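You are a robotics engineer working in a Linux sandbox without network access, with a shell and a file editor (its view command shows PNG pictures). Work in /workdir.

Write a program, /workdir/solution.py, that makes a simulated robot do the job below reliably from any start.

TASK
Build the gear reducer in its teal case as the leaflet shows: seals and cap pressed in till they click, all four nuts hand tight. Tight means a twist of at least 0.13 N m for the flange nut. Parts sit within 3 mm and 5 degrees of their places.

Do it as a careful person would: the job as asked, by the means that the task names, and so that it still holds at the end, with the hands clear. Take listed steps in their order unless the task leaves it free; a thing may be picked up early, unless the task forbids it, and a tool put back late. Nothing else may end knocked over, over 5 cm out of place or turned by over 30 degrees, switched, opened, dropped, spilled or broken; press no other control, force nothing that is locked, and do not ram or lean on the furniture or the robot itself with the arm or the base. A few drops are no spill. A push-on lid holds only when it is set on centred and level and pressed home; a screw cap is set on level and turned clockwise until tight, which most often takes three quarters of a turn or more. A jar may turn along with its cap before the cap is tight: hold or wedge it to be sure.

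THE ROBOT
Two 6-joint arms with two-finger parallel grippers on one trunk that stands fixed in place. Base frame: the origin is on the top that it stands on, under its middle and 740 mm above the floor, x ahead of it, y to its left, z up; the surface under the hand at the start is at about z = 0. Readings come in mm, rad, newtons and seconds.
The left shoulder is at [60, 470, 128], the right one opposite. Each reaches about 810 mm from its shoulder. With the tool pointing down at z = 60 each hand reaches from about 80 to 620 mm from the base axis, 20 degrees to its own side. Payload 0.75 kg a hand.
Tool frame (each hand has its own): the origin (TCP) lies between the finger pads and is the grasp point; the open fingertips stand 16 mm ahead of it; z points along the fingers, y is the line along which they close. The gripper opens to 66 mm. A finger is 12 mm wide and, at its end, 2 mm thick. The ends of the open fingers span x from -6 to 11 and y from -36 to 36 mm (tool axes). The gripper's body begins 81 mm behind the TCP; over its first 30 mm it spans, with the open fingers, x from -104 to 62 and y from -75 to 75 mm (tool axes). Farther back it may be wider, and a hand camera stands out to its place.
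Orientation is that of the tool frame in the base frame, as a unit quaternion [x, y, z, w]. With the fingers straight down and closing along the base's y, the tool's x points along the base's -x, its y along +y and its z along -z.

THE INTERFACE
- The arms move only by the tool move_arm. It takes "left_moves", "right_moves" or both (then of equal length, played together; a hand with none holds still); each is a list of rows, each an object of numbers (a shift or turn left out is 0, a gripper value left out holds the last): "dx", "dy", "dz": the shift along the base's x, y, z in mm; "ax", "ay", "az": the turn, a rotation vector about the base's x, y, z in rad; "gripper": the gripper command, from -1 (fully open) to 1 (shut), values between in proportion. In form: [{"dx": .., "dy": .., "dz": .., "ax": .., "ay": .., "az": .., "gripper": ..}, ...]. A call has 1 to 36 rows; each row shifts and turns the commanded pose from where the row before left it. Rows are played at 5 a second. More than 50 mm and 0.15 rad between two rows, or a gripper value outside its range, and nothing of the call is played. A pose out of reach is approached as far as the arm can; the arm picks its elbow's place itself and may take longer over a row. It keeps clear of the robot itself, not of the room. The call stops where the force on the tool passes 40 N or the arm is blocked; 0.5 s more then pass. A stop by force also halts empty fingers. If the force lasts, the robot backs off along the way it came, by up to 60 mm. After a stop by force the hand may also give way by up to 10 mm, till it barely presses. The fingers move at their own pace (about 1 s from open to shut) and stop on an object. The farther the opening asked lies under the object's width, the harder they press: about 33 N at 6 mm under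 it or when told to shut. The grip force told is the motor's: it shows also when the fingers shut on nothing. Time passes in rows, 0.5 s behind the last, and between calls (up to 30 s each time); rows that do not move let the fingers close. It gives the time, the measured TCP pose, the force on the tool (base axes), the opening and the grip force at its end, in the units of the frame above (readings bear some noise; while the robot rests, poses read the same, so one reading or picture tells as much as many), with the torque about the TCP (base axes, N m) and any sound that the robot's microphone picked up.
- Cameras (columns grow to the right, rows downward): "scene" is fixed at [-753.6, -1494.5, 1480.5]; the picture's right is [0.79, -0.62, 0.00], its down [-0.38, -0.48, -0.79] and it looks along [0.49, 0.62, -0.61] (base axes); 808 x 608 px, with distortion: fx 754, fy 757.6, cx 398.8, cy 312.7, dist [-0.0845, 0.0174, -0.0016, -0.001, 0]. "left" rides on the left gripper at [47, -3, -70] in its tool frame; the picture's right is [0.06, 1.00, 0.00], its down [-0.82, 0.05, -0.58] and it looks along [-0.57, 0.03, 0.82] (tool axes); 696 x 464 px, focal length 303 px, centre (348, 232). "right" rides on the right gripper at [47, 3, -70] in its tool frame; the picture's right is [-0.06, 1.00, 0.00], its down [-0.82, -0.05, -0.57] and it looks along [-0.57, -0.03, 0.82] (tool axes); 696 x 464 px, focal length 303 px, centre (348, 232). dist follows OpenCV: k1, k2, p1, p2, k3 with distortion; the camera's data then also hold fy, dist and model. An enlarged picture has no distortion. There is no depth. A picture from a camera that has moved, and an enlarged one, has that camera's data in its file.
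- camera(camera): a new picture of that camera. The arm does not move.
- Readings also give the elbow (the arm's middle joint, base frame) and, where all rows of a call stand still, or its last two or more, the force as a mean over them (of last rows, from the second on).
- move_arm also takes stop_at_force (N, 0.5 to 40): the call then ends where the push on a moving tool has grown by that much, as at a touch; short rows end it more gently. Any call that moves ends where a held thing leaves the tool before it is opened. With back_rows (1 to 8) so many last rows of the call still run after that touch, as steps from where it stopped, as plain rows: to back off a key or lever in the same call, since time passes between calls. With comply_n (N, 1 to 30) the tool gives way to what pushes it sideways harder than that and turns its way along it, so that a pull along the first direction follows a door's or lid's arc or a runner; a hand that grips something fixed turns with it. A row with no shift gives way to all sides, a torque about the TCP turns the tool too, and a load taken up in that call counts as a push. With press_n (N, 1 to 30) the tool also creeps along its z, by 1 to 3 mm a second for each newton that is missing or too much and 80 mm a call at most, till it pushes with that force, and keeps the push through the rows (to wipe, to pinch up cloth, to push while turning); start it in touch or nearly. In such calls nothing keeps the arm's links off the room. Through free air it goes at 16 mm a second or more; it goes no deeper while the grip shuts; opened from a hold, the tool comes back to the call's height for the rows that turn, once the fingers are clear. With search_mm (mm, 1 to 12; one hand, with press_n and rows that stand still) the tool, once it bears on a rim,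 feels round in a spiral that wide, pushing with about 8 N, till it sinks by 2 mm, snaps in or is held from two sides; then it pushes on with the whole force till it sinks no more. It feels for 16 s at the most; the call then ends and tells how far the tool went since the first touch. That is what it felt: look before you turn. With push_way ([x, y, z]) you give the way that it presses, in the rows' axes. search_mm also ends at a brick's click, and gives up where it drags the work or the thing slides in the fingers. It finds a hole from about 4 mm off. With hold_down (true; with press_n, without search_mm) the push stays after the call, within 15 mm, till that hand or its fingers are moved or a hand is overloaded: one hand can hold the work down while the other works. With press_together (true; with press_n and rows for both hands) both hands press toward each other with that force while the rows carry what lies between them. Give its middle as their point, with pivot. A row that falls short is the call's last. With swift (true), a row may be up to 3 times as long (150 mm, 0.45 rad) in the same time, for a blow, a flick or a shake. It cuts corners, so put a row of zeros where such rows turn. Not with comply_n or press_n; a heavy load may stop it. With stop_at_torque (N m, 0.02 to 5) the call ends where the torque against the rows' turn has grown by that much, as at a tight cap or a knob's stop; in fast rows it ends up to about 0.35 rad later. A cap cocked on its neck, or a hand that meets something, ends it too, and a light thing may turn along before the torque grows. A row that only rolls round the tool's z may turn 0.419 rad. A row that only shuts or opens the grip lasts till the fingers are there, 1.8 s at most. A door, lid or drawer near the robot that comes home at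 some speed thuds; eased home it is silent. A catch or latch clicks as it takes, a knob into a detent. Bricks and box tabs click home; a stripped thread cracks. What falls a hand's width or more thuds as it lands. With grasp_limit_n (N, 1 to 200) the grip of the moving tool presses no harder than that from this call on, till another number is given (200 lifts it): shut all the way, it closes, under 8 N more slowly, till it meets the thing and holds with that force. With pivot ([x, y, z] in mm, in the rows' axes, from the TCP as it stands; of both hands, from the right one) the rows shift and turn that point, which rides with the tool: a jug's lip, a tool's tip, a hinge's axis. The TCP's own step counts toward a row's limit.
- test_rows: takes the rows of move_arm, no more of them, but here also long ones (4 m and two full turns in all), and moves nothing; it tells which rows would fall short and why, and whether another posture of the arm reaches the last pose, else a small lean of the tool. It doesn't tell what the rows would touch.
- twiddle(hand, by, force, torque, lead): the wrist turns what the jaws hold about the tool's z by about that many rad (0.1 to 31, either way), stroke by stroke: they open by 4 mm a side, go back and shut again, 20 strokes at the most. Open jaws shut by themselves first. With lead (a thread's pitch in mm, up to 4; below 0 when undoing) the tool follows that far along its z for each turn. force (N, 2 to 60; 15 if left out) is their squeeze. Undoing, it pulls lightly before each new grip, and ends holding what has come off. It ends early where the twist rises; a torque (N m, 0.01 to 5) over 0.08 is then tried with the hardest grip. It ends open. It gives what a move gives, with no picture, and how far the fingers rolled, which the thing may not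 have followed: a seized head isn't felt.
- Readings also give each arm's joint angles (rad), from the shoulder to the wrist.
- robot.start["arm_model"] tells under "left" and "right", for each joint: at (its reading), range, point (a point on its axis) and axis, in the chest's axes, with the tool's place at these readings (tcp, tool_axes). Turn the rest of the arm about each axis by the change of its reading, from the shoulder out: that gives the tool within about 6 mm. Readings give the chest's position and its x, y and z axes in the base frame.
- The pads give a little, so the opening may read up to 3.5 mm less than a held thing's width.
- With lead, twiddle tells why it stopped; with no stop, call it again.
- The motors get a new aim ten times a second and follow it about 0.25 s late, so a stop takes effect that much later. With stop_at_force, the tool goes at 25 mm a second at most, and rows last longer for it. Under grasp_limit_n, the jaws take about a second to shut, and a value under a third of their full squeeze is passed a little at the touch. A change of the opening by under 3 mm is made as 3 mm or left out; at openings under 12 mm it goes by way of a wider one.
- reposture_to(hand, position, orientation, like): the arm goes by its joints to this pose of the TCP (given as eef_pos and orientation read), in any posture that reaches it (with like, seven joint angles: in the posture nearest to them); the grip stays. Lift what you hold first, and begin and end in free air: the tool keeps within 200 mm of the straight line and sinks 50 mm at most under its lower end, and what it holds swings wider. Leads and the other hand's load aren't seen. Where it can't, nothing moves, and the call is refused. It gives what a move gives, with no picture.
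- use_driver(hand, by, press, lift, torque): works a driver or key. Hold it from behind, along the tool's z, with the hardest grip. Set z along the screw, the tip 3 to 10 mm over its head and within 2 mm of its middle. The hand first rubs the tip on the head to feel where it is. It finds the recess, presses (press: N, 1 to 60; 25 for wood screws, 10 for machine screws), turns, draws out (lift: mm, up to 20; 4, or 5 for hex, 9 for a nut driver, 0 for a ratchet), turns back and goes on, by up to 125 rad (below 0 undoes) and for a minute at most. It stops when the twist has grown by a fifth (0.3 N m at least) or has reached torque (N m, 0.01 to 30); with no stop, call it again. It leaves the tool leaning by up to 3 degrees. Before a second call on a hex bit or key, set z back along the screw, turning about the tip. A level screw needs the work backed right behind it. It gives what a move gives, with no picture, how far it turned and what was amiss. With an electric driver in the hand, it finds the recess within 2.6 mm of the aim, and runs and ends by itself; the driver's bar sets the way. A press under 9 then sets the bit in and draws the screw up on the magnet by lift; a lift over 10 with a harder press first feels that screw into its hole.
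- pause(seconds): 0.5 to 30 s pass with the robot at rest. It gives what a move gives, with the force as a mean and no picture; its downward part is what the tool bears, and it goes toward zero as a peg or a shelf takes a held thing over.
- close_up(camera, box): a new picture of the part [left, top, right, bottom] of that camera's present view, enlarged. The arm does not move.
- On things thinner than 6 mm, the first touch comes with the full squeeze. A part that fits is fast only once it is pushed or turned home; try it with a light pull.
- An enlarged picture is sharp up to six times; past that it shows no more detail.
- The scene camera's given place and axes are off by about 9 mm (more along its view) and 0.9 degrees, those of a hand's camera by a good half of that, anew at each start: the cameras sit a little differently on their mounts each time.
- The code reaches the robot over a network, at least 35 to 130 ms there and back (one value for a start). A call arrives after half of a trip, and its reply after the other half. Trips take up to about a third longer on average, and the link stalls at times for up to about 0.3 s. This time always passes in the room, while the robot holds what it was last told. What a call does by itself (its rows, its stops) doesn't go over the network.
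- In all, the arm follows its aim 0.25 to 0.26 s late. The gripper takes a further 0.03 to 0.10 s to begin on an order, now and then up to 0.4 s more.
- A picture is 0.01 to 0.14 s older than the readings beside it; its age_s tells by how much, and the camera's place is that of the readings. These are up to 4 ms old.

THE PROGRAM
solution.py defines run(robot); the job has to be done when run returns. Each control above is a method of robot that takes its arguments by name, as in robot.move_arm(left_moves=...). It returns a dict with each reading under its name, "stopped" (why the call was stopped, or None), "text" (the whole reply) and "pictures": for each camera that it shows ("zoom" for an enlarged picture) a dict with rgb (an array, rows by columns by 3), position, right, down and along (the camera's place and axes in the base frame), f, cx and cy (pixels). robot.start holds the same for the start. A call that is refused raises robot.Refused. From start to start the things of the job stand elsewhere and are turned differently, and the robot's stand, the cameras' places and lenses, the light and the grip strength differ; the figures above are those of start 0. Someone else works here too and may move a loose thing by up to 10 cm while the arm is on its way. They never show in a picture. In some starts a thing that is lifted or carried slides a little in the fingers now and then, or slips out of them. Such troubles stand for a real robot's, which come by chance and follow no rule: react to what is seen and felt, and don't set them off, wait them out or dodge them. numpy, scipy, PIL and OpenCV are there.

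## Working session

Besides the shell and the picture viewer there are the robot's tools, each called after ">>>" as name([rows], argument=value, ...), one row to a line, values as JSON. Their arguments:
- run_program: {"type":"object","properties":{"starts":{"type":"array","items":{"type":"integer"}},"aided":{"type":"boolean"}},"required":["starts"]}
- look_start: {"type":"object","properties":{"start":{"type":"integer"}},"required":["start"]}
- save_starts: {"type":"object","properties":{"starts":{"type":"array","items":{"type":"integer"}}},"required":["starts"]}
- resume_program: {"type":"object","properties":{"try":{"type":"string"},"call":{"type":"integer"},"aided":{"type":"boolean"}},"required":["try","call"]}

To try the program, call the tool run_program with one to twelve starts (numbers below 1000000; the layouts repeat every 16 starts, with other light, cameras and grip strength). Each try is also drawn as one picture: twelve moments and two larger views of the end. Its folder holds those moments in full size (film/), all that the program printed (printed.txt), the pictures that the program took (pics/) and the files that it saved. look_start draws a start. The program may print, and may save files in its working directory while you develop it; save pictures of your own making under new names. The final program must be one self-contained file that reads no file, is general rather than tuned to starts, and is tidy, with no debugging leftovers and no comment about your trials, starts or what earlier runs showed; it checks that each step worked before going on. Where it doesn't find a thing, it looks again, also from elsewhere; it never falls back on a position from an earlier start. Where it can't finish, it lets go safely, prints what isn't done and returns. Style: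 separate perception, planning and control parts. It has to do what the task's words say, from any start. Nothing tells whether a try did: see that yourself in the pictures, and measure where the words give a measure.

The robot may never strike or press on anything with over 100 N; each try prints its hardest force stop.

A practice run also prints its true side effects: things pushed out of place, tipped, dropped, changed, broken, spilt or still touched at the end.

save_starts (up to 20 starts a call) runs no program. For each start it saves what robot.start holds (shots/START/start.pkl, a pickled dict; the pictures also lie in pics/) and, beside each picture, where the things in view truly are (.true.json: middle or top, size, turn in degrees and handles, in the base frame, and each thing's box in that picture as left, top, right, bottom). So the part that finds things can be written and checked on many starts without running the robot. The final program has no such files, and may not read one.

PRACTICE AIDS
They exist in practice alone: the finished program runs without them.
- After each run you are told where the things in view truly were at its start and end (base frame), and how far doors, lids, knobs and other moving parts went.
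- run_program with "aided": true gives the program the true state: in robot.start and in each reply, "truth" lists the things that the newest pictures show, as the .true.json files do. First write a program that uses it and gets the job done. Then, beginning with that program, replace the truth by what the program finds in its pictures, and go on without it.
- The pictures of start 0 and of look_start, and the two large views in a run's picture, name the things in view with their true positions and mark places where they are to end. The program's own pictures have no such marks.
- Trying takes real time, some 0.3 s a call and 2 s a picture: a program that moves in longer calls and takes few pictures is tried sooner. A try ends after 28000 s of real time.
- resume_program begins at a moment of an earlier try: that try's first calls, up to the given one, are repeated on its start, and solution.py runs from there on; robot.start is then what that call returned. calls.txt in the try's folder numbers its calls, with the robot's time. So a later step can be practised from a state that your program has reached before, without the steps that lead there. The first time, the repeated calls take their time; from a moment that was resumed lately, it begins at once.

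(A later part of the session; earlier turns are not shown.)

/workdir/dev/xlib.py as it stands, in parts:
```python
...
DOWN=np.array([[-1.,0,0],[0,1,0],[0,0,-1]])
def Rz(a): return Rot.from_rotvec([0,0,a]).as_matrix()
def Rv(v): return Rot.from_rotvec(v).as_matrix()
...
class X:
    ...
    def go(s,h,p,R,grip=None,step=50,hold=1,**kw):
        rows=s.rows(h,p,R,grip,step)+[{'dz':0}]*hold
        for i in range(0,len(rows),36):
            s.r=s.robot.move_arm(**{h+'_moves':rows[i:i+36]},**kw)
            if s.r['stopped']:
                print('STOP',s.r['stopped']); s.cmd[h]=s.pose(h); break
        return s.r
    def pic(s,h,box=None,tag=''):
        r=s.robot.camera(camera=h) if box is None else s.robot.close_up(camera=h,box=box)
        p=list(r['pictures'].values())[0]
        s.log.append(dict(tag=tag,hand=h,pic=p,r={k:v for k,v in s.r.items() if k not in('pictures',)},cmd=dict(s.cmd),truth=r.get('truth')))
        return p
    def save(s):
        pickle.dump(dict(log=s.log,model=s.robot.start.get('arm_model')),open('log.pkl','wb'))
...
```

>>> run_program(starts=[1,2,5,6], aided=true)

```text
start 1: the program ran to its end; ended at 34 s after 46 calls; force stops 0; side effects: none; picture: runs/004_start1/film.png
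truly, at the start (base frame, mm): small ball bearing middle [218.0, -321.0, 6.0], turned -48.0 degrees; small ball bearing middle [91.0, -186.0, 6.0], turned 10.0 degrees; large ball bearing middle [189.0, -414.0, 6.0], turned -106.0 degrees; small ball bearing middle [231.0, 17.0, 6.0], turned -39.0 degrees; small ball bearing middle [77.0, -124.0, 6.0], turned -49.0 degrees; large ball bearing middle [297.0, -187.0, 6.0], turned 86.0 degrees; input pinion shaft middle [577.0, -307.0, 52.0], turned 108.0 degrees; layshaft gear middle [415.0, -478.0, 34.0], turned 163.0 degrees; bronze output wheel middle [181.0, 151.0, 13.0], turned -154.0 degrees; spacer sleeve middle [231.0, -53.0, 8.0], turned -171.0 degrees; green gasket middle [305.0, 344.0, 11.0], turned -90.0 degrees; gear case cover middle [475.0, 251.0, 12.0], turned -90.0 degrees; small oil seal middle [299.0, -252.0, 4.0], turned -109.0 degrees; blind cap middle [393.0, -191.0, 4.0], turned 27.0 degrees; large oil seal middle [417.0, -311.0, 4.0], turned 18.0 degrees; flange nut middle [107.0, 3.0, 6.0], turned 139.0 degrees
truly, at the end (base frame, mm): small ball bearing middle [218.0, -321.0, 6.0], turned -48.0 degrees; small ball bearing middle [91.0, -186.0, 6.0], turned 10.0 degrees; large ball bearing middle [189.0, -414.0, 6.0], turned -106.0 degrees; small ball bearing middle [231.0, 17.0, 6.0], turned -39.0 degrees; small ball bearing middle [77.0, -124.0, 6.0], turned -49.0 degrees; large ball bearing middle [297.0, -187.0, 6.0], turned 86.0 degrees; hollow output shaft middle [264.0, -429.0, 44.0], turned 69.0 degrees; input pinion shaft middle [577.0, -307.0, 52.0], turned 108.0 degrees; layshaft gear middle [415.0, -478.0, 34.0], turned 163.0 degrees; bronze output wheel middle [181.0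, 151.0, 13.0], turned -154.0 degrees; spacer sleeve middle [231.0, -53.0, 8.0], turned -171.0 degrees; green gasket middle [305.0, 344.0, 11.0], turned -90.0 degrees; gear case cover middle [475.0, 251.0, 12.0], turned -90.0 degrees; small oil seal middle [299.0, -252.0, 4.0], turned -109.0 degrees; blind cap middle [393.0, -191.0, 4.0], turned 27.0 degrees; large oil seal middle [417.0, -311.0, 4.0], turned 18.0 degrees
.2, 147.3] [260. -20. 150.] [-0.001, 1.0, -0.006, 0.002] [-1.8, -3.7, -1.3] 66.0 [1.157, 0.48, 0.0, 1.154, -0.009, 1.517, 1.155] None 2808.3
 13.5 [258.3, -23.2, 147.3] [260. -20. 150.] [-0.001, 1.0, -0.006, 0.002] [-1.8, -3.7, -1.3] 66.0 [1.157, 0.48, 0.0, 1.154, -0.009, 1.517, 1.155] None 2809.3
 13.5 [258.3, -23.2, 147.3] [260. -20. 150.] [-0.001, 1.0, -0.006, 0.002] [-1.8, -3.7, -1.3] 66.0 [1.157, 0.48, 0.0, 1.154, -0.009, 1.517, 1.155] None 2809.7
 14.8 [220.8, -62.1, 118.5] [220. -60. 130.] [0.001, 1.0, -0.017, -0.002] [2.4, 3.8, 0.6] 66.0 [1.199, 0.333, 0.0, 1.485, -0.009, 1.358, 1.203] None 2810.4
 14.8 [220.8, -62.1, 118.5] [220. -60. 130.] [0.001, 1.0, -0.017, -0.002] [2.4, 3.8, 0.6] 66.0 [1.199, 0.333, 0.0, 1.485, -0.009, 1.358, 1.203] None 2811.0
 14.8 [220.8, -62.1, 118.5] [220. -60. 130.] [0.001, 1.0, -0.017, -0.002] [2.4, 3.8, 0.6] 66.0 [1.199, 0.333, 0.0, 1.485, -0.009, 1.358, 1.203] None 2811.5
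 16.7 [301.7, -116.9, 246.7] [ 300. -120.  260.] [-0.295, 0.955, -0.011, -0.01] [-0.8, -0.4, -2.1] 66.0 [0.972, 0.269, 0.0, 1.15, -0.003, 1.752, 0.372] None 2812.7
 16.7 [301.7, -116.9, 246.7] [ 300. -120.  260.] [-0.295, 0.955, -0.011, -0.01] [-0.8, -0.4, -2.1] 66.0 [0.972, 0.269, 0.0, 1.15, -0.003, 1.752, 0.372] None 2813.3
 16.7 [301.7, -116.9, 246.7] [ 300. -120.  260.] [-0.295, 0.955, -0.011, -0.01] [-0.8, -0.4, -2.1] 66.0 [0.972, 0.269, 0.0, 1.15, -0.003, 1.752, 0.372] None 2813.8
 21.7 [300.0, 62.1, 201.1] [300.  60. 200.] [0.0, 1.0, 0.004, 0.004] [-2.5, 4.2, -2.1] 66.0 [1.044, 0.414, 0.0, 1.084, -0.012, 1.649, 1.042] None 2817.4
 23.0 [317.6, 58.4, 153.9] [320.  60. 150.] [0.0, 1.0, 0.003, 0.006] [0.0, -0.2, 1.4] 66.0 [1.016, 0.456, 0.0, 1.175, -0.012, 1.51, 1.018] None 2819.3
 25.1 [357.8, 97.7, 134.6] [360. 100. 150.] [0.388, 0.922, 0.009, -0.012] [2.1, -2.6, -0.4] 66.0 [0.897, 0.454, 0.0, 1.241, -0.003, 1.477, 0.101] None 2821.9
 27.2 [369.5, 137.8, 137.1] [370. 140. 150.] [0.708, 0.706, -0.002, -0.015] [2.6, -2.9, -0.1] 66.0 [0.819, 0.37, 0.0, 1.367, 0.005, 1.436, -0.756] None 2824.8
 30.3 [260.4, 24.4, 148.9] [260.  20. 150.] [0.0, 1.0, 0.007, 0.004] [-0.5, 1.0, 0.5] 66.0 [1.154, 0.478, 0.0, 1.154, -0.012, 1.518, 1.154] None 2828.4
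 31.6 [221.8, 63.5, 117.7] [220.  60. 130.] [-0.001, 1.0, 0.02, 0.0] [1.8, -4.0, 0.3] 66.0 [1.197, 0.333, 0.0, 1.491, -0.014, 1.356, 1.203] None 2830.8
 33.5 [300.1, 115.5, 253.4] [300. 120. 260.] [0.293, 0.956, 0.009, -0.006] [-1.3, 1.2, -1.6] 66.0 [0.979, 0.267, 0.0, 1.131, -0.007, 1.765, 0.38] None 2832.9

start 2: the program ran to its end; ended at 39 s after 46 calls; force stops 0; side effects: none; picture: runs/004_start2/film.png
truly, at the start (base frame, mm): small ball bearing middle [137.0, -189.0, 6.0], turned 155.0 degrees; small ball bearing middle [226.0, -287.0, 6.0], turned -13.0 degrees; large ball bearing middle [181.0, -402.0, 6.0], turned 165.0 degrees; small ball bearing middle [257.0, -216.0, 6.0], turned 110.0 degrees; small ball bearing middle [318.0, -273.0, 6.0], turned -172.0 degrees; large ball bearing middle [399.0, -486.0, 6.0], turned 179.0 degrees; hollow output shaft middle [354.0, -198.0, 44.0], turned -2.0 degrees; input pinion shaft middle [277.0, -434.0, 52.0], turned -87.0 degrees; layshaft gear middle [552.0, -464.0, 34.0], turned -164.0 degrees; bronze output wheel middle [164.0, 93.0, 13.0], turned 161.0 degrees; spacer sleeve middle [471.0, 48.0, 8.0], turned 33.0 degrees; green gasket middle [255.0, 344.0, 11.0], turned -90.0 degrees; gear case cover middle [425.0, 251.0, 12.0], turned -90.0 degrees; small oil seal middle [63.0, -225.0, 4.0], turned -101.0 degrees; blind cap middle [261.0, -374.0, 4.0], turned 61.0 degrees; large oil seal middle [388.0, -365.0, 4.0], turned 33.0 degrees
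truly, at the end (base frame, mm): small ball bearing middle [137.0, -189.0, 6.0], turned 155.0 degrees; small ball bearing middle [226.0, -287.0, 6.0], turned -13.0 degrees; large ball bearing middle [181.0, -402.0, 6.0], turned 165.0 degrees; small ball bearing middle [257.0, -216.0, 6.0], turned 110.0 degrees; small ball bearing middle [318.0, -273.0, 6.0], turned -172.0 degrees; large ball bearing middle [399.0, -486.0, 6.0], turned 179.0 degrees; hollow output shaft middle [354.0, -198.0, 44.0], turned -2.0 degrees; input pinion shaft middle [277.0, -434.0, 52.0], turned -87.0 degrees; layshaft gear middle [552.0, -464.0, 34.0], turned -164.0 degrees; bronze output wheel middle [164.0, 93.0, 13.0], turned 161.0 degrees; spacer sleeve middle [471.0, 48.0, 8.0], turned 33.0 degrees; green gasket middle [255.0, 344.0, 11.0], turned -90.0 degrees; gear case cover middle [425.0, 251.0, 12.0], turned -90.0 degrees; small oil seal middle [63.0, -225.0, 4.0], turned -101.0 degrees; blind cap middle [261.0, -374.0, 4.0], turned 61.0 degrees; large oil seal middle [388.0, -365.0, 4.0], turned 33.0 degrees
4, -23.5, 147.6] [260. -20. 150.] [0.0, 1.0, -0.004, 0.002] [-2.4, -4.0, -2.0] 66.0 [1.155, 0.476, 0.0, 1.162, -0.005, 1.51, 1.154] None 2811.9
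 16.3 [258.4, -23.5, 147.6] [260. -20. 150.] [0.0, 1.0, -0.004, 0.002] [-2.4, -4.0, -2.0] 66.0 [1.155, 0.476, 0.0, 1.162, -0.005, 1.51, 1.154] None 2813.0
 16.3 [258.4, -23.5, 147.6] [260. -20. 150.] [0.0, 1.0, -0.004, 0.002] [-2.4, -4.0, -2.0] 66.0 [1.155, 0.476, 0.0, 1.162, -0.005, 1.51, 1.154] None 2813.5
 17.9 [220.1, -63.5, 116.5] [220. -60. 130.] [0.001, 1.0, -0.017, -0.002] [1.3, 4.7, 0.6] 66.0 [1.199, 0.33, 0.0, 1.499, -0.009, 1.346, 1.203] None 2814.3
 17.9 [220.1, -63.5, 116.5] [220. -60. 130.] [0.001, 1.0, -0.017, -0.002] [1.3, 4.7, 0.6] 66.0 [1.199, 0.33, 0.0, 1.499, -0.009, 1.346, 1.203] None 2814.9
 17.9 [220.1, -63.5, 116.5] [220. -60. 130.] [0.001, 1.0, -0.017, -0.002] [1.3, 4.7, 0.6] 66.0 [1.199, 0.33, 0.0, 1.499, -0.009, 1.346, 1.203] None 2815.4
 20.0 [299.7, -115.9, 246.9] [ 300. -120.  260.] [-0.297, 0.955, -0.009, -0.007] [-2.0, -1.3, -2.0] 66.0 [0.977, 0.264, 0.0, 1.159, -0.003, 1.742, 0.374] None 2816.5
 20.0 [299.7, -115.9, 246.9] [ 300. -120.  260.] [-0.297, 0.955, -0.009, -0.007] [-2.0, -1.3, -2.0] 66.0 [0.977, 0.264, 0.0, 1.159, -0.003, 1.742, 0.374] None 2817.2
 20.0 [299.7, -115.9, 246.9] [ 300. -120.  260.] [-0.297, 0.955, -0.009, -0.007] [-2.0, -1.3, -2.0] 66.0 [0.977, 0.264, 0.0, 1.159, -0.003, 1.742, 0.374] None 2817.7
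 25.4 [295.1, 64.8, 201.4] [300.  60. 200.] [0.0, 1.0, -0.004, 0.0] [-2.7, 4.2, -1.8] 66.0 [1.042, 0.384, 0.0, 1.129, 0.005, 1.62, 1.042] None 2822.4
 26.9 [315.8, 64.0, 157.3] [320.  60. 150.] [0.0, 1.0, -0.008, 0.002] [0.6, -1.1, 1.3] 66.0 [1.007, 0.422, 0.0, 1.215, 0.005, 1.489, 1.005] None 2824.8
 29.4 [358.9, 100.0, 153.3] [360. 100. 150.] [0.388, 0.922, -0.008, -0.008] [0.1, 0.4, 0.6] 66.0 [0.883, 0.426, 0.0, 1.225, 0.021, 1.497, 0.084] None 2827.8
 31.7 [370.0, 140.2, 143.5] [370. 140. 150.] [0.707, 0.706, -0.01, -0.024] [3.9, -4.3, 0.8] 66.0 [0.806, 0.375, 0.0, 1.337, 0.021, 1.478, -0.768] None 2830.8
 35.1 [258.7, 23.9, 155.0] [260.  20. 150.] [-0.001, 1.0, -0.002, 0.001] [-2.4, 3.4, -0.9] 66.0 [1.152, 0.464, 0.0, 1.155, 0.002, 1.518, 1.152] None 2834.5
 36.6 [219.1, 60.3, 122.8] [220.  60. 130.] [-0.001, 1.0, 0.009, -0.003] [1.8, -5.3, 0.4] 66.0 [1.199, 0.325, 0.0, 1.485, 0.002, 1.351, 1.201] None 2837.0
 38.7 [301.0, 116.3, 255.6] [300. 120. 260.] [0.292, 0.956, 0.0, -0.01] [-1.4, 2.1, -1.5] 66.0 [0.967, 0.265, 0.0, 1.127, 0.012, 1.766, 0.375] None 2839.5

start 5: the program ran to its end; ended at 38 s after 46 calls; force stops 0; side effects: none; picture: runs/004_start5/film.png
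truly, at the start (base frame, mm): small ball bearing middle [185.0, 124.0, 6.0], turned -140.0 degrees; small ball bearing middle [342.0, -331.0, 6.0], turned 61.0 degrees; large ball bearing middle [128.0, -32.0, 6.0], turned -26.0 degrees; small ball bearing middle [373.0, -261.0, 6.0], turned 59.0 degrees; small ball bearing middle [385.0, -431.0, 6.0], turned -101.0 degrees; large ball bearing middle [75.0, -295.0, 6.0], turned 103.0 degrees; hollow output shaft middle [178.0, -179.0, 44.0], turned -14.0 degrees; input pinion shaft middle [498.0, -226.0, 52.0], turned -35.0 degrees; layshaft gear middle [565.0, -369.0, 34.0], turned -169.0 degrees; bronze output wheel middle [91.0, 248.0, 13.0], turned 86.0 degrees; spacer sleeve middle [250.0, 167.0, 8.0], turned 62.0 degrees; green gasket middle [255.0, 394.0, 11.0], turned -90.0 degrees; gear case cover middle [425.0, 301.0, 12.0], turned -90.0 degrees; small oil seal middle [300.0, -238.0, 4.0], turned -160.0 degrees; blind cap middle [95.0, -125.0, 4.0], turned 90.0 degrees; flange nut middle [474.0, 8.0, 6.0], turned 86.0 degrees
truly, at the end (base frame, mm): small ball bearing middle [185.0, 124.0, 6.0], turned -140.0 degrees; small ball bearing middle [342.0, -331.0, 6.0], turned 61.0 degrees; large ball bearing middle [128.0, -32.0, 6.0], turned -26.0 degrees; small ball bearing middle [373.0, -261.0, 6.0], turned 59.0 degrees; small ball bearing middle [385.0, -431.0, 6.0], turned -101.0 degrees; large ball bearing middle [75.0, -295.0, 6.0], turned 103.0 degrees; hollow output shaft middle [178.0, -179.0, 44.0], turned -14.0 degrees; input pinion shaft middle [498.0, -226.0, 52.0], turned -35.0 degrees; layshaft gear middle [565.0, -369.0, 34.0], turned -169.0 degrees; bronze output wheel middle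 [91.0, 248.0, 13.0], turned 86.0 degrees; spacer sleeve middle [250.0, 167.0, 8.0], turned 62.0 degrees; green gasket middle [255.0, 394.0, 11.0], turned -90.0 degrees; gear case cover middle [425.0, 301.0, 12.0], turned -90.0 degrees; small oil seal middle [300.0, -238.0, 4.0], turned -160.0 degrees; blind cap middle [95.0, -125.0, 4.0], turned 90.0 degrees; large oil seal middle [188.0, -357.0, 4.0], turned 163.0 degrees
3 [259.5, -24.0, 148.8] [260. -20. 150.] [-0.001, 1.0, 0.001, 0.003] [-2.8, -4.8, -2.4] 65.9 [1.152, 0.468, 0.0, 1.171, -0.003, 1.499, 1.15] None 2815.2
 16.3 [259.5, -24.0, 148.8] [260. -20. 150.] [-0.001, 1.0, 0.001, 0.003] [-2.8, -4.8, -2.4] 65.9 [1.152, 0.468, 0.0, 1.171, -0.003, 1.499, 1.15] None 2816.2
 16.3 [259.5, -24.0, 148.8] [260. -20. 150.] [-0.001, 1.0, 0.001, 0.003] [-2.8, -4.8, -2.4] 65.9 [1.152, 0.468, 0.0, 1.171, -0.003, 1.499, 1.15] None 2816.8
 17.7 [220.4, -61.7, 119.5] [220. -60. 130.] [0.0, 1.0, -0.01, -0.002] [2.3, 4.1, -0.4] 65.9 [1.199, 0.325, 0.0, 1.496, -0.003, 1.342, 1.199] None 2817.8
 17.7 [220.4, -61.7, 119.5] [220. -60. 130.] [0.0, 1.0, -0.01, -0.002] [2.3, 4.1, -0.4] 65.9 [1.199, 0.325, 0.0, 1.496, -0.003, 1.342, 1.199] None 2818.4
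 17.7 [220.4, -61.7, 119.5] [220. -60. 130.] [0.0, 1.0, -0.01, -0.002] [2.3, 4.1, -0.4] 65.9 [1.199, 0.325, 0.0, 1.496, -0.003, 1.342, 1.199] None 2818.9
 19.8 [299.8, -118.1, 248.0] [ 300. -120.  260.] [-0.295, 0.955, -0.006, -0.012] [-0.9, -0.7, -2.2] 65.9 [0.97, 0.26, 0.0, 1.161, 0.007, 1.749, 0.372] None 2820.2
 19.8 [299.8, -118.1, 248.0] [ 300. -120.  260.] [-0.295, 0.955, -0.006, -0.012] [-0.9, -0.7, -2.2] 65.9 [0.97, 0.26, 0.0, 1.161, 0.007, 1.749, 0.372] None 2820.8
 19.8 [299.8, -118.1, 248.0] [ 300. -120.  260.] [-0.295, 0.955, -0.006, -0.012] [-0.9, -0.7, -2.2] 65.9 [0.97, 0.26, 0.0, 1.161, 0.007, 1.749, 0.372] None 2821.3
 25.0 [299.2, 63.2, 202.7] [300.  60. 200.] [0.001, 1.0, -0.003, 0.002] [-2.5, 5.4, -2.0] 65.9 [1.038, 0.4, 0.0, 1.1, 0.0, 1.637, 1.037] None 2825.7
 26.4 [317.8, 61.0, 158.3] [320.  60. 150.] [-0.001, 1.0, -0.007, 0.004] [1.2, -0.9, 1.8] 65.9 [1.009, 0.436, 0.0, 1.19, 0.0, 1.501, 1.009] None 2827.8
 28.7 [360.0, 99.6, 144.1] [360. 100. 150.] [0.389, 0.921, -0.005, -0.012] [2.4, -3.2, 0.8] 65.9 [0.883, 0.44, 0.0, 1.234, 0.019, 1.485, 0.082] None 2830.4
 30.9 [369.2, 140.8, 140.9] [370. 140. 150.] [0.706, 0.708, -0.011, -0.024] [3.2, -4.5, 1.0] 65.9 [0.806, 0.372, 0.0, 1.351, 0.023, 1.468, -0.764] None 2833.0
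 34.2 [259.3, 24.9, 152.8] [260.  20. 150.] [0.002, 1.0, -0.004, 0.003] [-2.7, 5.0, -1.2] 65.9 [1.15, 0.457, 0.0, 1.173, -0.002, 1.499, 1.147] None 2836.2
 35.6 [219.5, 61.7, 121.3] [220.  60. 130.] [0.001, 1.0, 0.01, -0.001] [1.1, -4.3, -0.4] 65.9 [1.201, 0.321, 0.0, 1.496, -0.005, 1.344, 1.199] None 2838.6
 37.6 [300.5, 120.1, 252.9] [300. 120. 260.] [0.295, 0.955, 0.003, -0.013] [-1.1, 0.9, -2.9] 65.9 [0.963, 0.255, 0.0, 1.15, 0.01, 1.761, 0.365] None 2841.4

start 6: the program ran to its end; ended at 36 s after 46 calls; force stops 0; side effects: none; picture: runs/004_start6/film.png
truly, at the start (base frame, mm): small ball bearing middle [230.0, -432.0, 6.0], turned 165.0 degrees; small ball bearing middle [85.0, -23.0, 6.0], turned -80.0 degrees; large ball bearing middle [220.0, -240.0, 6.0], turned -91.0 degrees; small ball bearing middle [254.0, -308.0, 6.0], turned 39.0 degrees; small ball bearing middle [191.0, -172.0, 6.0], turned 1.0 degrees; large ball bearing middle [376.0, -420.0, 6.0], turned 9.0 degrees; input pinion shaft middle [581.0, -266.0, 15.0], turned -90.0 degrees; layshaft gear middle [540.0, -376.0, 34.0], turned -27.0 degrees; bronze output wheel middle [133.0, 160.0, 13.0], turned 5.0 degrees; spacer sleeve middle [225.0, -90.0, 8.0], turned 165.0 degrees; green gasket middle [255.0, 344.0, 11.0], turned -90.0 degrees; gear case cover middle [462.0, 338.0, 12.0], turned -87.0 degrees; small oil seal middle [161.0, -96.0, 4.0], turned 143.0 degrees; blind cap middle [323.0, -336.0, 4.0], turned 108.0 degrees; large oil seal middle [318.0, -221.0, 4.0], turned -38.0 degrees; flange nut middle [236.0, 60.0, 6.0], turned -109.0 degrees
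truly, at the end (base frame, mm): small ball bearing middle [230.0, -432.0, 6.0], turned 165.0 degrees; small ball bearing middle [85.0, -23.0, 6.0], turned -80.0 degrees; large ball bearing middle [220.0, -240.0, 6.0], turned -91.0 degrees; small ball bearing middle [254.0, -308.0, 6.0], turned 39.0 degrees; small ball bearing middle [191.0, -172.0, 6.0], turned 1.0 degrees; large ball bearing middle [376.0, -420.0, 6.0], turned 9.0 degrees; hollow output shaft middle [460.0, -75.0, 44.0], turned 2.0 degrees; input pinion shaft middle [581.0, -266.0, 15.0], turned -90.0 degrees; layshaft gear middle [540.0, -376.0, 34.0], turned -27.0 degrees; bronze output wheel middle [133.0, 160.0, 13.0], turned 5.0 degrees; spacer sleeve middle [225.0, -90.0, 8.0], turned 165.0 degrees; green gasket middle [255.0, 344.0, 11.0], turned -90.0 degrees; gear case cover middle [462.0, 338.0, 12.0], turned -87.0 degrees; small oil seal middle [161.0, -96.0, 4.0], turned 143.0 degrees; blind cap middle [323.0, -336.0, 4.0], turned 108.0 degrees; large oil seal middle [318.0, -221.0, 4.0], turned -38.0 degrees
151.0] [260. -20. 150.] [-0.003, 1.0, -0.002, 0.004] [-2.2, -4.8, -1.6] 66.1 [1.15, 0.469, 0.0, 1.162, -0.009, 1.51, 1.145] None 2811.4
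 14.8 [260.6, -24.9, 151.0] [260. -20. 150.] [-0.003, 1.0, -0.002, 0.004] [-2.2, -4.8, -1.6] 66.1 [1.15, 0.469, 0.0, 1.162, -0.009, 1.51, 1.145] None 2812.4
 14.8 [260.6, -24.9, 151.0] [260. -20. 150.] [-0.003, 1.0, -0.002, 0.004] [-2.2, -4.8, -1.6] 66.1 [1.15, 0.469, 0.0, 1.162, -0.009, 1.51, 1.145] None 2813.1
 16.2 [223.8, -63.6, 120.6] [220. -60. 130.] [-0.003, 1.0, -0.015, -0.001] [2.2, 5.1, 0.2] 66.1 [1.192, 0.328, 0.0, 1.487, -0.009, 1.356, 1.189] None 2813.9
 16.2 [223.8, -63.6, 120.6] [220. -60. 130.] [-0.003, 1.0, -0.015, -0.001] [2.2, 5.1, 0.2] 66.1 [1.192, 0.328, 0.0, 1.487, -0.009, 1.356, 1.189] None 2814.6
 16.2 [223.8, -63.6, 120.6] [220. -60. 130.] [-0.003, 1.0, -0.015, -0.001] [2.2, 5.1, 0.2] 66.1 [1.192, 0.328, 0.0, 1.487, -0.009, 1.356, 1.189] None 2815.2
 18.3 [298.9, -117.2, 244.5] [ 300. -120.  260.] [-0.294, 0.956, -0.009, -0.013] [-1.0, -0.5, -1.6] 66.1 [0.974, 0.262, 0.0, 1.168, 0.003, 1.742, 0.377] None 2816.4
 18.3 [298.9, -117.2, 244.5] [ 300. -120.  260.] [-0.294, 0.956, -0.009, -0.013] [-1.0, -0.5, -1.6] 66.1 [0.974, 0.262, 0.0, 1.168, 0.003, 1.742, 0.377] None 2817.1
 18.3 [298.9, -117.2, 244.5] [ 300. -120.  260.] [-0.294, 0.956, -0.009, -0.013] [-1.0, -0.5, -1.6] 66.1 [0.974, 0.262, 0.0, 1.168, 0.003, 1.742, 0.377] None 2817.7
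 23.5 [297.3, 63.4, 199.4] [300.  60. 200.] [0.0, 1.0, 0.006, 0.004] [-2.3, 4.1, -2.0] 66.1 [1.047, 0.403, 0.0, 1.105, -0.01, 1.641, 1.045] None 2821.4
 24.9 [317.7, 60.5, 154.3] [320.  60. 150.] [0.0, 1.0, 0.004, 0.005] [-0.1, -0.4, 1.0] 66.1 [1.014, 0.452, 0.0, 1.18, -0.01, 1.511, 1.014] None 2823.5
 27.1 [358.3, 98.1, 136.5] [360. 100. 150.] [0.39, 0.921, 0.008, -0.013] [3.6, -4.5, 0.7] 66.1 [0.895, 0.452, 0.0, 1.237, -0.003, 1.482, 0.094] None 2826.1
 29.3 [369.6, 139.0, 135.9] [370. 140. 150.] [0.707, 0.707, -0.003, -0.019] [3.3, -2.0, -0.1] 66.1 [0.815, 0.374, 0.0, 1.365, 0.007, 1.442, -0.756] None 2829.2
 32.5 [260.3, 24.2, 149.1] [260.  20. 150.] [0.002, 1.0, 0.005, 0.004] [-2.0, 3.9, -0.5] 66.1 [1.154, 0.476, 0.0, 1.154, -0.01, 1.517, 1.148] None 2832.3
 33.9 [220.3, 64.0, 116.8] [220.  60. 130.] [0.001, 1.0, 0.02, -0.001] [2.0, -4.7, 1.2] 66.1 [1.201, 0.332, 0.0, 1.496, -0.014, 1.353, 1.201] None 2834.8
 35.9 [302.3, 117.5, 243.7] [300. 120. 260.] [0.296, 0.955, 0.012, -0.01] [0.0, -1.3, -1.6] 66.1 [0.972, 0.269, 0.0, 1.162, -0.007, 1.742, 0.37] None 2837.3
```

```bash
cd /workdir; ls runs; for d in runs/00[4-7]*; do head -3 $d/printed.txt | cut -c1-220; tail -1 $d/printed.txt| cut -c1-220; done
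```

```text
002_start1
003_start1
004_start1
004_start2
004_start5
004_start6
 0.0 [397.0, 470.7, 281.9] [397.  470.7 281.9] [0.0, 1.0, 0.0, -0.003] [0.5, 0.6, -0.1] 66.0 [-0.002, -0.056, 0.0, 1.456, 0.0, 1.749, -0.003] None 2792.6
 2.3 [302.1, 473.7, 300.3] [300. 470. 300.] [0.0, 1.0, 0.001, -0.003] [2.1, -0.2, 0.5] 66.0 [-0.014, -0.354, 0.0, 1.689, -0.002, 1.813, -0.016] None 2795.9
 5.0 [299.2, -59.3, 201.2] [300. -60. 200.] [0.0, 1.0, -0.006, 0.003] [-2.8, -5.5, -2.8] 66.0 [1.047, 0.426, 0.0, 1.065, -0.01, 1.66, 1.047] None 2797.8
 33.5 [300.1, 115.5, 253.4] [300. 120. 260.] [0.293, 0.956, 0.009, -0.006] [-1.3, 1.2, -1.6] 66.0 [0.979, 0.267, 0.0, 1.131, -0.007, 1.765, 0.38] None 2832.9
 0.0 [289.3, 25.7, 254.3] [289.3  25.7 254.3] [0.0, 1.0, 0.006, -0.003] [0.2, 0.9, -0.2] 66.0 [1.094, 0.653, 0.0, 0.494, 0.0, 2.011, 1.094] None 2794.2
 4.1 [302.4, 472.0, 306.2] [300. 470. 300.] [-0.003, 1.0, -0.009, -0.007] [1.2, 0.2, 0.6] 66.0 [-0.023, -0.344, 0.0, 1.662, 0.017, 1.84, -0.016] None 2798.6
 6.9 [295.6, -62.8, 194.1] [300. -60. 200.] [0.001, 1.0, -0.004, 0.002] [-2.6, -4.4, -2.0] 66.0 [1.049, 0.4, 0.0, 1.127, -0.007, 1.618, 1.049] None 2800.2
 38.7 [301.0, 116.3, 255.6] [300. 120. 260.] [0.292, 0.956, 0.0, -0.01] [-1.4, 2.1, -1.5] 66.0 [0.967, 0.265, 0.0, 1.127, 0.012, 1.766, 0.375] None 2839.5
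 0.0 [340.9, 98.4, 254.9] [340.9  98.4 254.9] [0.0, 1.0, 0.006, -0.004] [-0.6, 0.6, 0.3] 65.9 [0.923, 0.431, 0.0, 0.874, 0.0, 1.852, 0.923] None 2798.7
 4.4 [303.1, 472.1, 304.5] [300. 470. 300.] [-0.001, 1.0, -0.008, -0.004] [1.8, 0.4, 0.7] 65.9 [-0.023, -0.347, 0.0, 1.669, 0.017, 1.829, -0.017] None 2803.2
 7.2 [299.1, -62.0, 198.3] [300. -60. 200.] [0.0, 1.0, -0.001, 0.001] [-3.0, -5.2, -2.2] 65.9 [1.042, 0.408, 0.0, 1.101, -0.002, 1.634, 1.04] None 2804.8
 37.6 [300.5, 120.1, 252.9] [300. 120. 260.] [0.295, 0.955, 0.003, -0.013] [-1.1, 0.9, -2.9] 65.9 [0.963, 0.255, 0.0, 1.15, 0.01, 1.761, 0.365] None 2841.4
 0.0 [396.1, 469.4, 251.0] [396.1 469.4 251. ] [0.0, 1.0, 0.001, -0.004] [0.7, 0.3, -0.1] 66.1 [0.002, -0.07, 0.0, 1.576, -0.002, 1.646, 0.002] None 2794.4
 3.2 [303.4, 471.1, 298.6] [300. 470. 300.] [0.0, 1.0, 0.001, -0.003] [2.3, -0.5, 2.0] 66.1 [-0.003, -0.353, 0.0, 1.693, -0.002, 1.806, -0.005] None 2797.9
 5.9 [297.2, -62.7, 198.5] [300. -60. 200.] [0.0, 1.0, -0.003, 0.003] [-3.2, -4.7, -2.5] 66.1 [1.045, 0.403, 0.0, 1.11, -0.005, 1.63, 1.044] None 2799.3
 35.9 [302.3, 117.5, 243.7] [300. 120. 260.] [0.296, 0.955, 0.012, -0.01] [0.0, -1.3, -1.6] 66.1 [0.972, 0.269, 0.0, 1.162, -0.007, 1.742, 0.37] None 2837.3
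```

```bash
cd /workdir; cat > dev/mont.py <<'E'
import sys,cv2,numpy as np
def mont(ims,cols,out,scale=1.0):
    h=max(i.shape[0] for i in ims); w=max(i.shape[1] for i in ims)
    ims=[cv2.copyMakeBorder(i if i.ndim==3 else cv2.cvtColor(i,cv2.COLOR_GRAY2BGR),0,h-i.shape[0],0,w-i.shape[1],cv2.BORDER_CONSTANT) for i in ims]
    while len(ims)%cols: ims.append(np.zeros_like(ims[0]))
    g=np.vstack([np.hstack(ims[i:i+cols]) for i in range(0,len(ims),cols)])
    if scale!=1: g=cv2.resize(g,None,fx=scale,fy=scale,interpolation=cv2.INTER_AREA)
    cv2.imwrite(out,g)
if __name__=='__main__':
    mont([cv2.imread(f) for f in sys.argv[4:]],int(sys.argv[2]),sys.argv[1],float(sys.argv[3]))
E
ls runs/004_start1/pics/*.png | head -40 | xargs -n1 basename | tr '\n' ' '; python3 dev/mont.py pics/a.png 2 1 runs/004_start1/pics/00{2,4,6,8}_right.png runs/004_start1/pics/00{3,9}_zoom.png
```

```text
000_left.png 000_right.png 000_scene.png 003_scene.png 005_right.png 006_zoom.png 008_right.png 009_zoom.png 012_right.png 013_zoom.png 015_right.png 016_zoom.png 019_right.png 020_zoom.png 022_right.png 023_zoom.png 025_right.png 026_zoom.png 030_left.png 031_zoom.png 033_left.png 034_zoom.png 037_left.png 038_zoom.png 040_left.png 041_zoom.png 044_left.png 045_zoom.png 047_left.png 048_zoom.png 050_left.png 051_zoom.png [ WARN:0@0.008] global loadsave.cpp:275 findDecoder imread_('runs/004_start1/pics/002_right.png'): can't open/read file: check file path/integrity
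[ WARN:0@0.008] global loadsave.cpp:275 findDecoder imread_('runs/004_start1/pics/004_right.png'): can't open/read file: check file path/integrity
[ WARN:0@0.008] global loadsave.cpp:275 findDecoder imread_('runs/004_start1/pics/006_right.png'): can't open/read file: check file path/integrity
[ WARN:0@0.018] global loadsave.cpp:275 findDecoder imread_('runs/004_start1/pics/003_zoom.png'): can't open/read file: check file path/integrity
Traceback (most recent call last):
  File "/workdir/dev/mont.py", line 10, in <module>
    mont([cv2.imread(f) for f in sys.argv[4:]],int(sys.argv[2]),sys.argv[1],float(sys.argv[3]))
    ~~~~^^^^^^^^^^^^^^^^^^^^^^^^^^^^^^^^^^^^^^^^^^^^^^^^^^^^^^^^^^^^^^^^^^^^^^^^^^^^^^^^^^^^^^^
  File "/workdir/dev/mont.py", line 3, in mont
    h=max(i.shape[0] for i in ims); w=max(i.shape[1] for i in ims)
  File "/workdir/dev/mont.py", line 3, in <genexpr>
    h=max(i.shape[0] for i in ims); w=max(i.shape[1] for i in ims)
          ^^^^^^^
AttributeError: 'NoneType' object has no attribute 'shape'
```

View /workdir/pics/a.png

```text
The path /workdir/pics/a.png does not exist. Please provide a valid path.
```

```bash
cd /workdir; python3 dev/mont.py pics/a.png 2 1 runs/004_start1/pics/0{05,08,12,15}_right.png runs/004_start1/pics/00{6,9}_zoom.png
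```

```text
(no output)
```

View /workdir/pics/a.png

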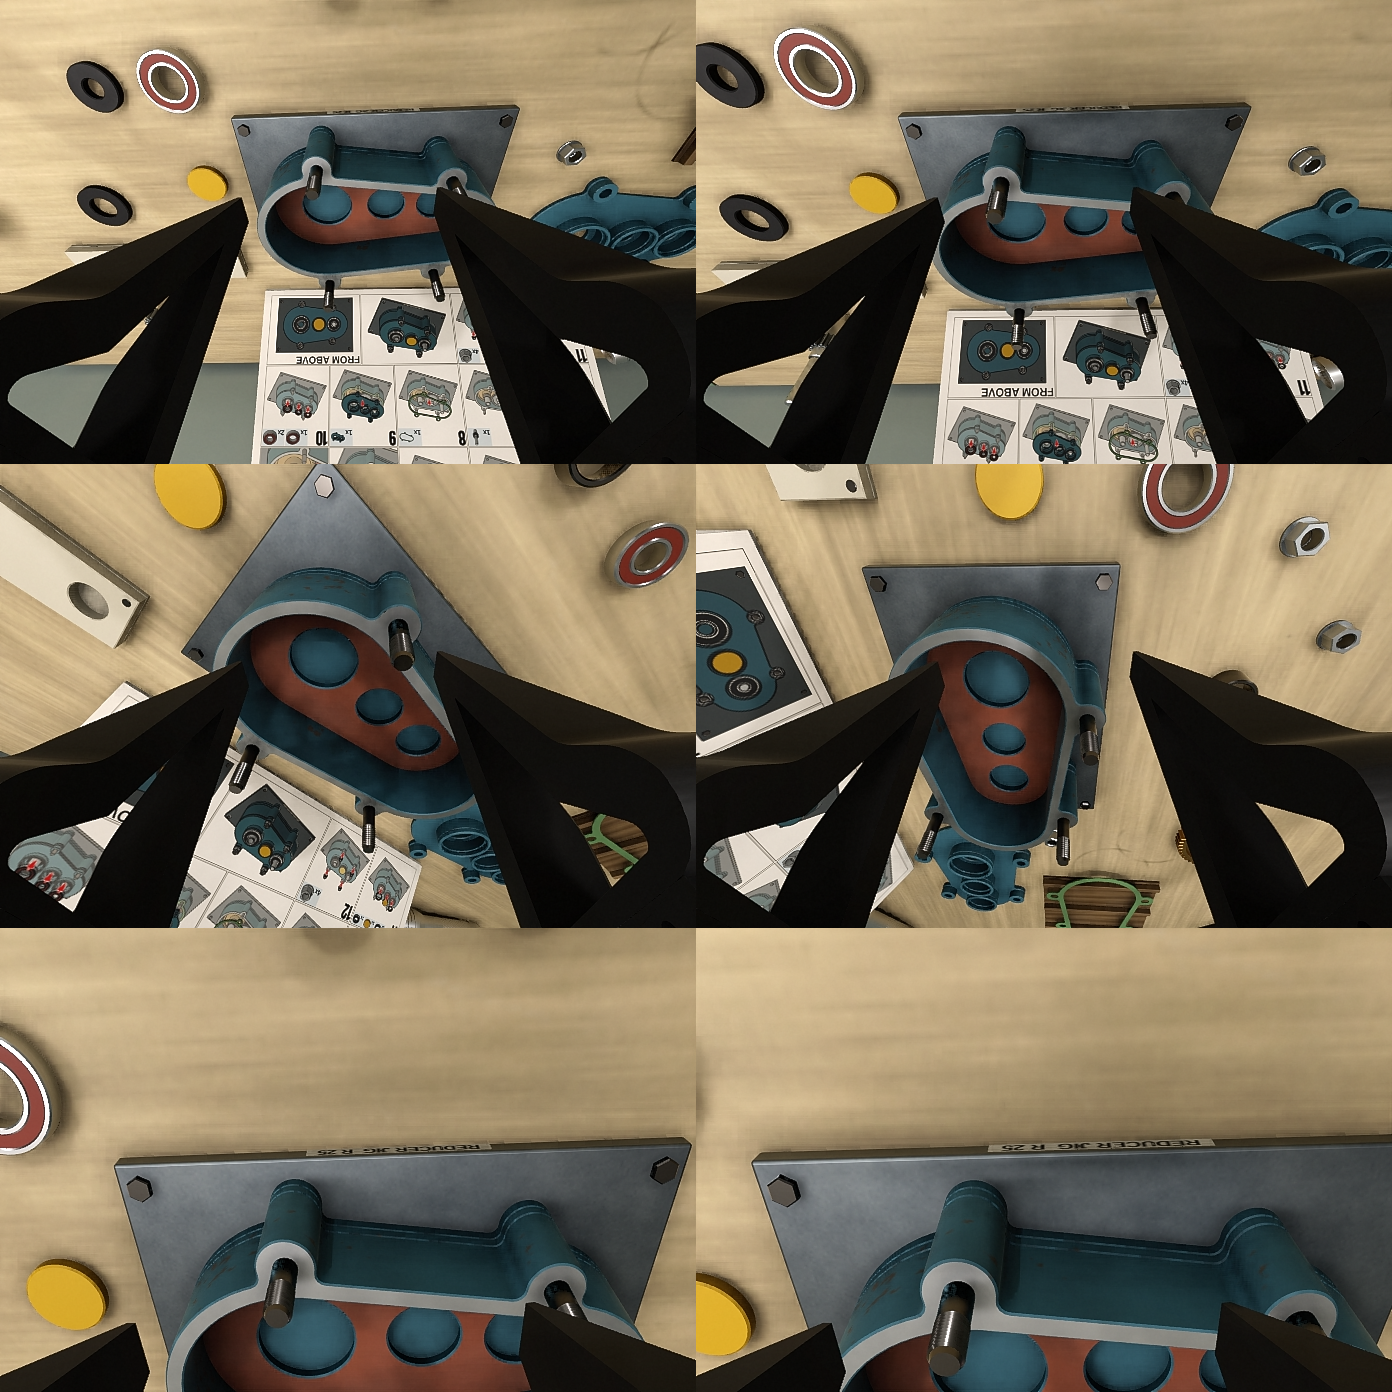

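```bash
cd /workdir; cat > dev/vis0.py <<'E'
import numpy as np, cv2, json, pickle
from scipy.spatial.transform import Rotation as Rot
from scipy.optimize import least_squares
class Cam:
    def __init__(s,d):
        s.p=np.array(d['position'],float); M=np.array([d['right'],d['down'],d['along']],float).T
        u,_,vt=np.linalg.svd(M); s.R=u@vt; s.f=d['f']; s.c=np.array([d['cx'],d['cy']]); s.rgb=d.get('rgb')
    def proj(s,P):
        q=(np.asarray(P,float)-s.p)@s.R
        return q[...,:2]/q[...,2:]*s.f+s.c
    def ray(s,uv):
        uv=np.asarray(uv,float); q=np.concatenate([(uv-s.c)/s.f,np.ones(uv.shape[:-1]+(1,))],-1); return q@s.R.T
    def hit(s,uv,z):
        d=s.ray(uv); return s.p+d*((z-s.p[2])/d[...,2:])
def load(base):
    d=json.load(open(base+'.json')); d['rgb']=cv2.imread(base+'.png')[...,::-1].copy(); return Cam(d)
E
python3 - <<'E'
import sys; sys.path.insert(0,'dev')
from vis0 import *
c=load('runs/002_start1/pics/008_zoom')
print('cap',c.hit([680,527],8),'true 393 -191'); print('bearing',c.hit([80,533],11),'true 231 17')
print('plate top corners z=8',c.hit([[89,315],[512,572],[718,336],[308,108]],8.).round(1))
for z in (16,20,24):print('pockets',z,c.hit([[300,243],[381,292],[482,353]],z).round(1).tolist())
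for z in (60,65,70,75):print('studs',z,c.hit([[231,255],[397,381],[567,205],[370,124]],z).round(1).tolist())
print('boss feet',c.hit([[232,335],[397,462]],8).round(1))
for z in (90,95,100,105):print('studtop',z,c.hit([[229,207],[397,333],[569,153],[370,71]],z).round(1).tolist())
E
cat runs/004_start1/pics/006_zoom.json; echo; cat runs/004_start1/pics/005_right.json
```

```text
cap [ 379.86017663 -203.80448516    8.        ] true 393 -191
bearing [222.95330876   4.67514174  11.        ] true 231 17
plate top corners z=8 [[ 318.6   81.4    8. ]
 [ 317.9 -157.7    8. ]
 [ 478.6 -161.1    8. ]
 [ 480.4   78.1    8. ]]
pockets 16 [[404.9, 24.3, 16.0], [403.6, -23.9, 16.0], [402.0, -82.2, 16.0]]
pockets 20 [[402.4, 22.2, 20.0], [401.1, -25.9, 20.0], [399.5, -83.9, 20.0]]
pockets 24 [[399.9, 20.0, 24.0], [398.6, -27.9, 24.0], [397.0, -85.6, 24.0]]
studs 60 [[353.7, 21.3, 60.0], [340.7, -80.2, 60.0], [465.6, -83.7, 60.0], [452.8, 18.0, 60.0]]
studs 65 [[350.7, 18.5, 65.0], [337.8, -82.4, 65.0], [462.0, -85.9, 65.0], [449.3, 15.3, 65.0]]
studs 70 [[347.6, 15.7, 70.0], [334.8, -84.7, 70.0], [458.3, -88.1, 70.0], [445.7, 12.5, 70.0]]
studs 75 [[344.6, 12.9, 75.0], [331.9, -87.0, 75.0], [454.7, -90.4, 75.0], [442.2, 9.7, 75.0]]
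boss feet [[348.2  20.4   8. ]
 [335.4 -83.3   8. ]]
studtop 90 [[356.3, 22.1, 90.0], [343.3, -78.8, 90.0], [469.4, -80.8, 90.0], [457.5, 20.8, 90.0]]
studtop 95 [[353.1, 19.2, 95.0], [340.2, -81.1, 95.0], [465.7, -83.1, 95.0], [453.8, 17.9, 95.0]]
studtop 100 [[350.0, 16.3, 100.0], [337.2, -83.4, 100.0], [461.9, -85.4, 100.0], [450.1, 15.0, 100.0]]
studtop 105 [[346.9, 13.4, 105.0], [334.1, -85.8, 105.0], [458.1, -87.8, 105.0], [446.4, 12.1, 105.0]]
{"position": [251.9, -55.6, 271.5], "right": [0.0617, 0.998, -0.0127], "down": [0.8129, -0.0429, 0.5808], "along": [0.5791, -0.0461, -0.8139], "f": 605.4, "cx": 348.0, "cy": 464.0, "age_s": 0.03}
{"position": [251.9, -55.6, 271.5], "right": [0.0617, 0.998, -0.0127], "down": [0.8129, -0.0429, 0.5808], "along": [0.5791, -0.046, -0.8139], "f": 302.7, "cx": 348.0, "cy": 232.0, "age_s": 0.037}
```

```bash
cd /workdir; cat > solution.py <<'E'
import sys; sys.path.insert(0,'/workdir/dev')
from xlib import *
from vis0 import Cam
def zoom_at(x,h,P,size,tag):
    p=x.pic(h,tag=tag+'_full'); c=Cam(p); uv=c.proj(P); s=size*c.f/((P-c.p)@c.R[:,2])
    x.pic(h,[int(uv[0]-s*.75),int(uv[1]-s*.5),int(uv[0]+s*.75),int(uv[1]+s*.5)],tag=tag)
def run(robot):
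    x=X(robot)
    T={'hollow':(264,-429,44),'pinion':(577,-307,52),'lay':(415,-478,34),'wheel':(181,151,13),'sleeve':(231,-53,8),'nut':(107,3,6),'sseal':(299,-252,4),'lseal':(417,-311,4),'cap':(393,-191,4),'sb':(218,-321,6),'lb':(297,-187,6),'gasket':(305,344,11),'cover':(475,251,12)}
    S={'hollow':130,'pinion':140,'lay':130,'wheel':130,'sleeve':70,'nut':60,'sseal':70,'lseal':80,'cap':70,'sb':70,'lb':80,'gasket':240,'cover':240}
    for k,P in T.items():
        P=np.array(P,float); h='left' if P[1]>0 else 'right'
        sh=np.array([60,470 if h=='left' else -470,0]); d=P-sh; yaw=np.arctan2(d[1],d[0]); u=np.array([np.cos(yaw),np.sin(yaw),0])
        # side view: tool tilted forward
        x.go(h,np.r_[x.cmd[h][0][:2],200],x.cmd[h][1],hold=0)
        if np.linalg.norm(d[:2])>300:
            R=Rz(yaw)@Rv([0,-0.6,0])@DOWN
            p=P-u*110; p[2]=135
            x.go(h,np.r_[p[:2],200],R,hold=0); x.go(h,p,R); zoom_at(x,h,P,S[k],k+'_side')
        R=Rz(yaw)@Rv([0,0.1,0])@DOWN
        p=P+u*15; p[2]=P[2]*2+45+(100 if S[k]>200 else 0)
        x.go(h,np.r_[p[:2],200],R,hold=0); x.go(h,p,R); zoom_at(x,h,P,S[k],k+'_top')
    x.save()
E
```

```text
(no output)
```

>>> run_program(starts=[1], aided=true)

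```text
start 1: the program crashed; ended at 3 s after 5 calls; force stops 0; side effects: none; picture: runs/005_start1/film.png
truly, at the start (base frame, mm): small ball bearing middle [218.0, -321.0, 6.0], turned -48.0 degrees; small ball bearing middle [91.0, -186.0, 6.0], turned 10.0 degrees; large ball bearing middle [189.0, -414.0, 6.0], turned -106.0 degrees; small ball bearing middle [231.0, 17.0, 6.0], turned -39.0 degrees; small ball bearing middle [77.0, -124.0, 6.0], turned -49.0 degrees; large ball bearing middle [297.0, -187.0, 6.0], turned 86.0 degrees; input pinion shaft middle [577.0, -307.0, 52.0], turned 108.0 degrees; layshaft gear middle [415.0, -478.0, 34.0], turned 163.0 degrees; bronze output wheel middle [181.0, 151.0, 13.0], turned -154.0 degrees; spacer sleeve middle [231.0, -53.0, 8.0], turned -171.0 degrees; green gasket middle [305.0, 344.0, 11.0], turned -90.0 degrees; gear case cover middle [475.0, 251.0, 12.0], turned -90.0 degrees; small oil seal middle [299.0, -252.0, 4.0], turned -109.0 degrees; blind cap middle [393.0, -191.0, 4.0], turned 27.0 degrees; large oil seal middle [417.0, -311.0, 4.0], turned 18.0 degrees; flange nut middle [107.0, 3.0, 6.0], turned 139.0 degrees
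truly, at the end (base frame, mm): small ball bearing middle [218.0, -321.0, 6.0], turned -48.0 degrees; small ball bearing middle [91.0, -186.0, 6.0], turned 10.0 degrees; large ball bearing middle [189.0, -414.0, 6.0], turned -106.0 degrees; small ball bearing middle [231.0, 17.0, 6.0], turned -39.0 degrees; small ball bearing middle [77.0, -124.0, 6.0], turned -49.0 degrees; large ball bearing middle [297.0, -187.0, 6.0], turned 86.0 degrees; hollow output shaft middle [264.0, -429.0, 44.0], turned 69.0 degrees; input pinion shaft middle [577.0, -307.0, 52.0], turned 108.0 degrees; layshaft gear middle [415.0, -478.0, 34.0], turned 163.0 degrees; bronze output wheel middle [181.0, 151.0, 13.0], turned -154.0 degrees; spacer sleeve middle [231.0, -53.0, 8.0], turned -171.0 degrees; green gasket middle [305.0, 344.0, 11.0], turned -90.0 degrees; gear case cover middle [475.0, 251.0, 12.0], turned -90.0 degrees; small oil seal middle [299.0, -252.0, 4.0], turned -109.0 degrees; blind cap middle [393.0, -191.0, 4.0], turned 27.0 degrees; large oil seal middle [417.0, -311.0, 4.0], turned 18.0 degrees
Traceback (most recent call last):
  File "solution.py", line 22, in run
    x.go(h,np.r_[p[:2],200],R,hold=0); x.go(h,p,R); zoom_at(x,h,P,S[k],k+'_top')
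                                                    ~~~~~~~^^^^^^^^^^^^^^^^^^^^^
  File "solution.py", line 6, in zoom_at
    x.pic(h,[int(uv[0]-s*.75),int(uv[1]-s*.5),int(uv[0]+s*.75),int(uv[1]+s*.5)],tag=tag)
    ~~~~~^^^^^^^^^^^^^^^^^^^^^^^^^^^^^^^^^^^^^^^^^^^^^^^^^^^^^^^^^^^^^^^^^^^^^^^^^^^^^^^
  File "/workdir/dev/xlib.py", line 26, in pic
    r=s.robot.camera(camera=h) if box is None else s.robot.close_up(camera=h,box=box)
                                                   ~~~~~~~~~~~~~~~~^^^^^^^^^^^^^^^^^^
Refused: -6 is not a number from 0 to 464
```

```bash
cd /workdir; cat > dev/showlog.py <<'E'
import sys,pickle,cv2,re
sys.path.insert(0,'/workdir/dev')
from mont import mont
L=pickle.load(open(sys.argv[1]+'/log.pkl','rb'))['log']
ims=[]
for e in L:
    if re.fullmatch(sys.argv[2],e['tag']):
        im=e['pic']['rgb'][...,::-1].copy(); cv2.putText(im,e['tag'],(5,20),0,.7,(255,0,255),2); ims.append(im)
mont(ims,int(sys.argv[3]),'/workdir/pics/a.png',float(sys.argv[4]) if len(sys.argv)>4 else 1)
print(len(ims))
E
python3 dev/showlog.py runs/005_start1 '(hollow|pinion|lay|wheel)_(side|top)' 2
```

```text
Traceback (most recent call last):
  File "/workdir/dev/showlog.py", line 4, in <module>
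    L=pickle.load(open(sys.argv[1]+'/log.pkl','rb'))['log']
                  ~~~~^^^^^^^^^^^^^^^^^^^^^^^^^^^^^
FileNotFoundError: [Errno 2] No such file or directory: 'runs/005_start1/log.pkl'
```

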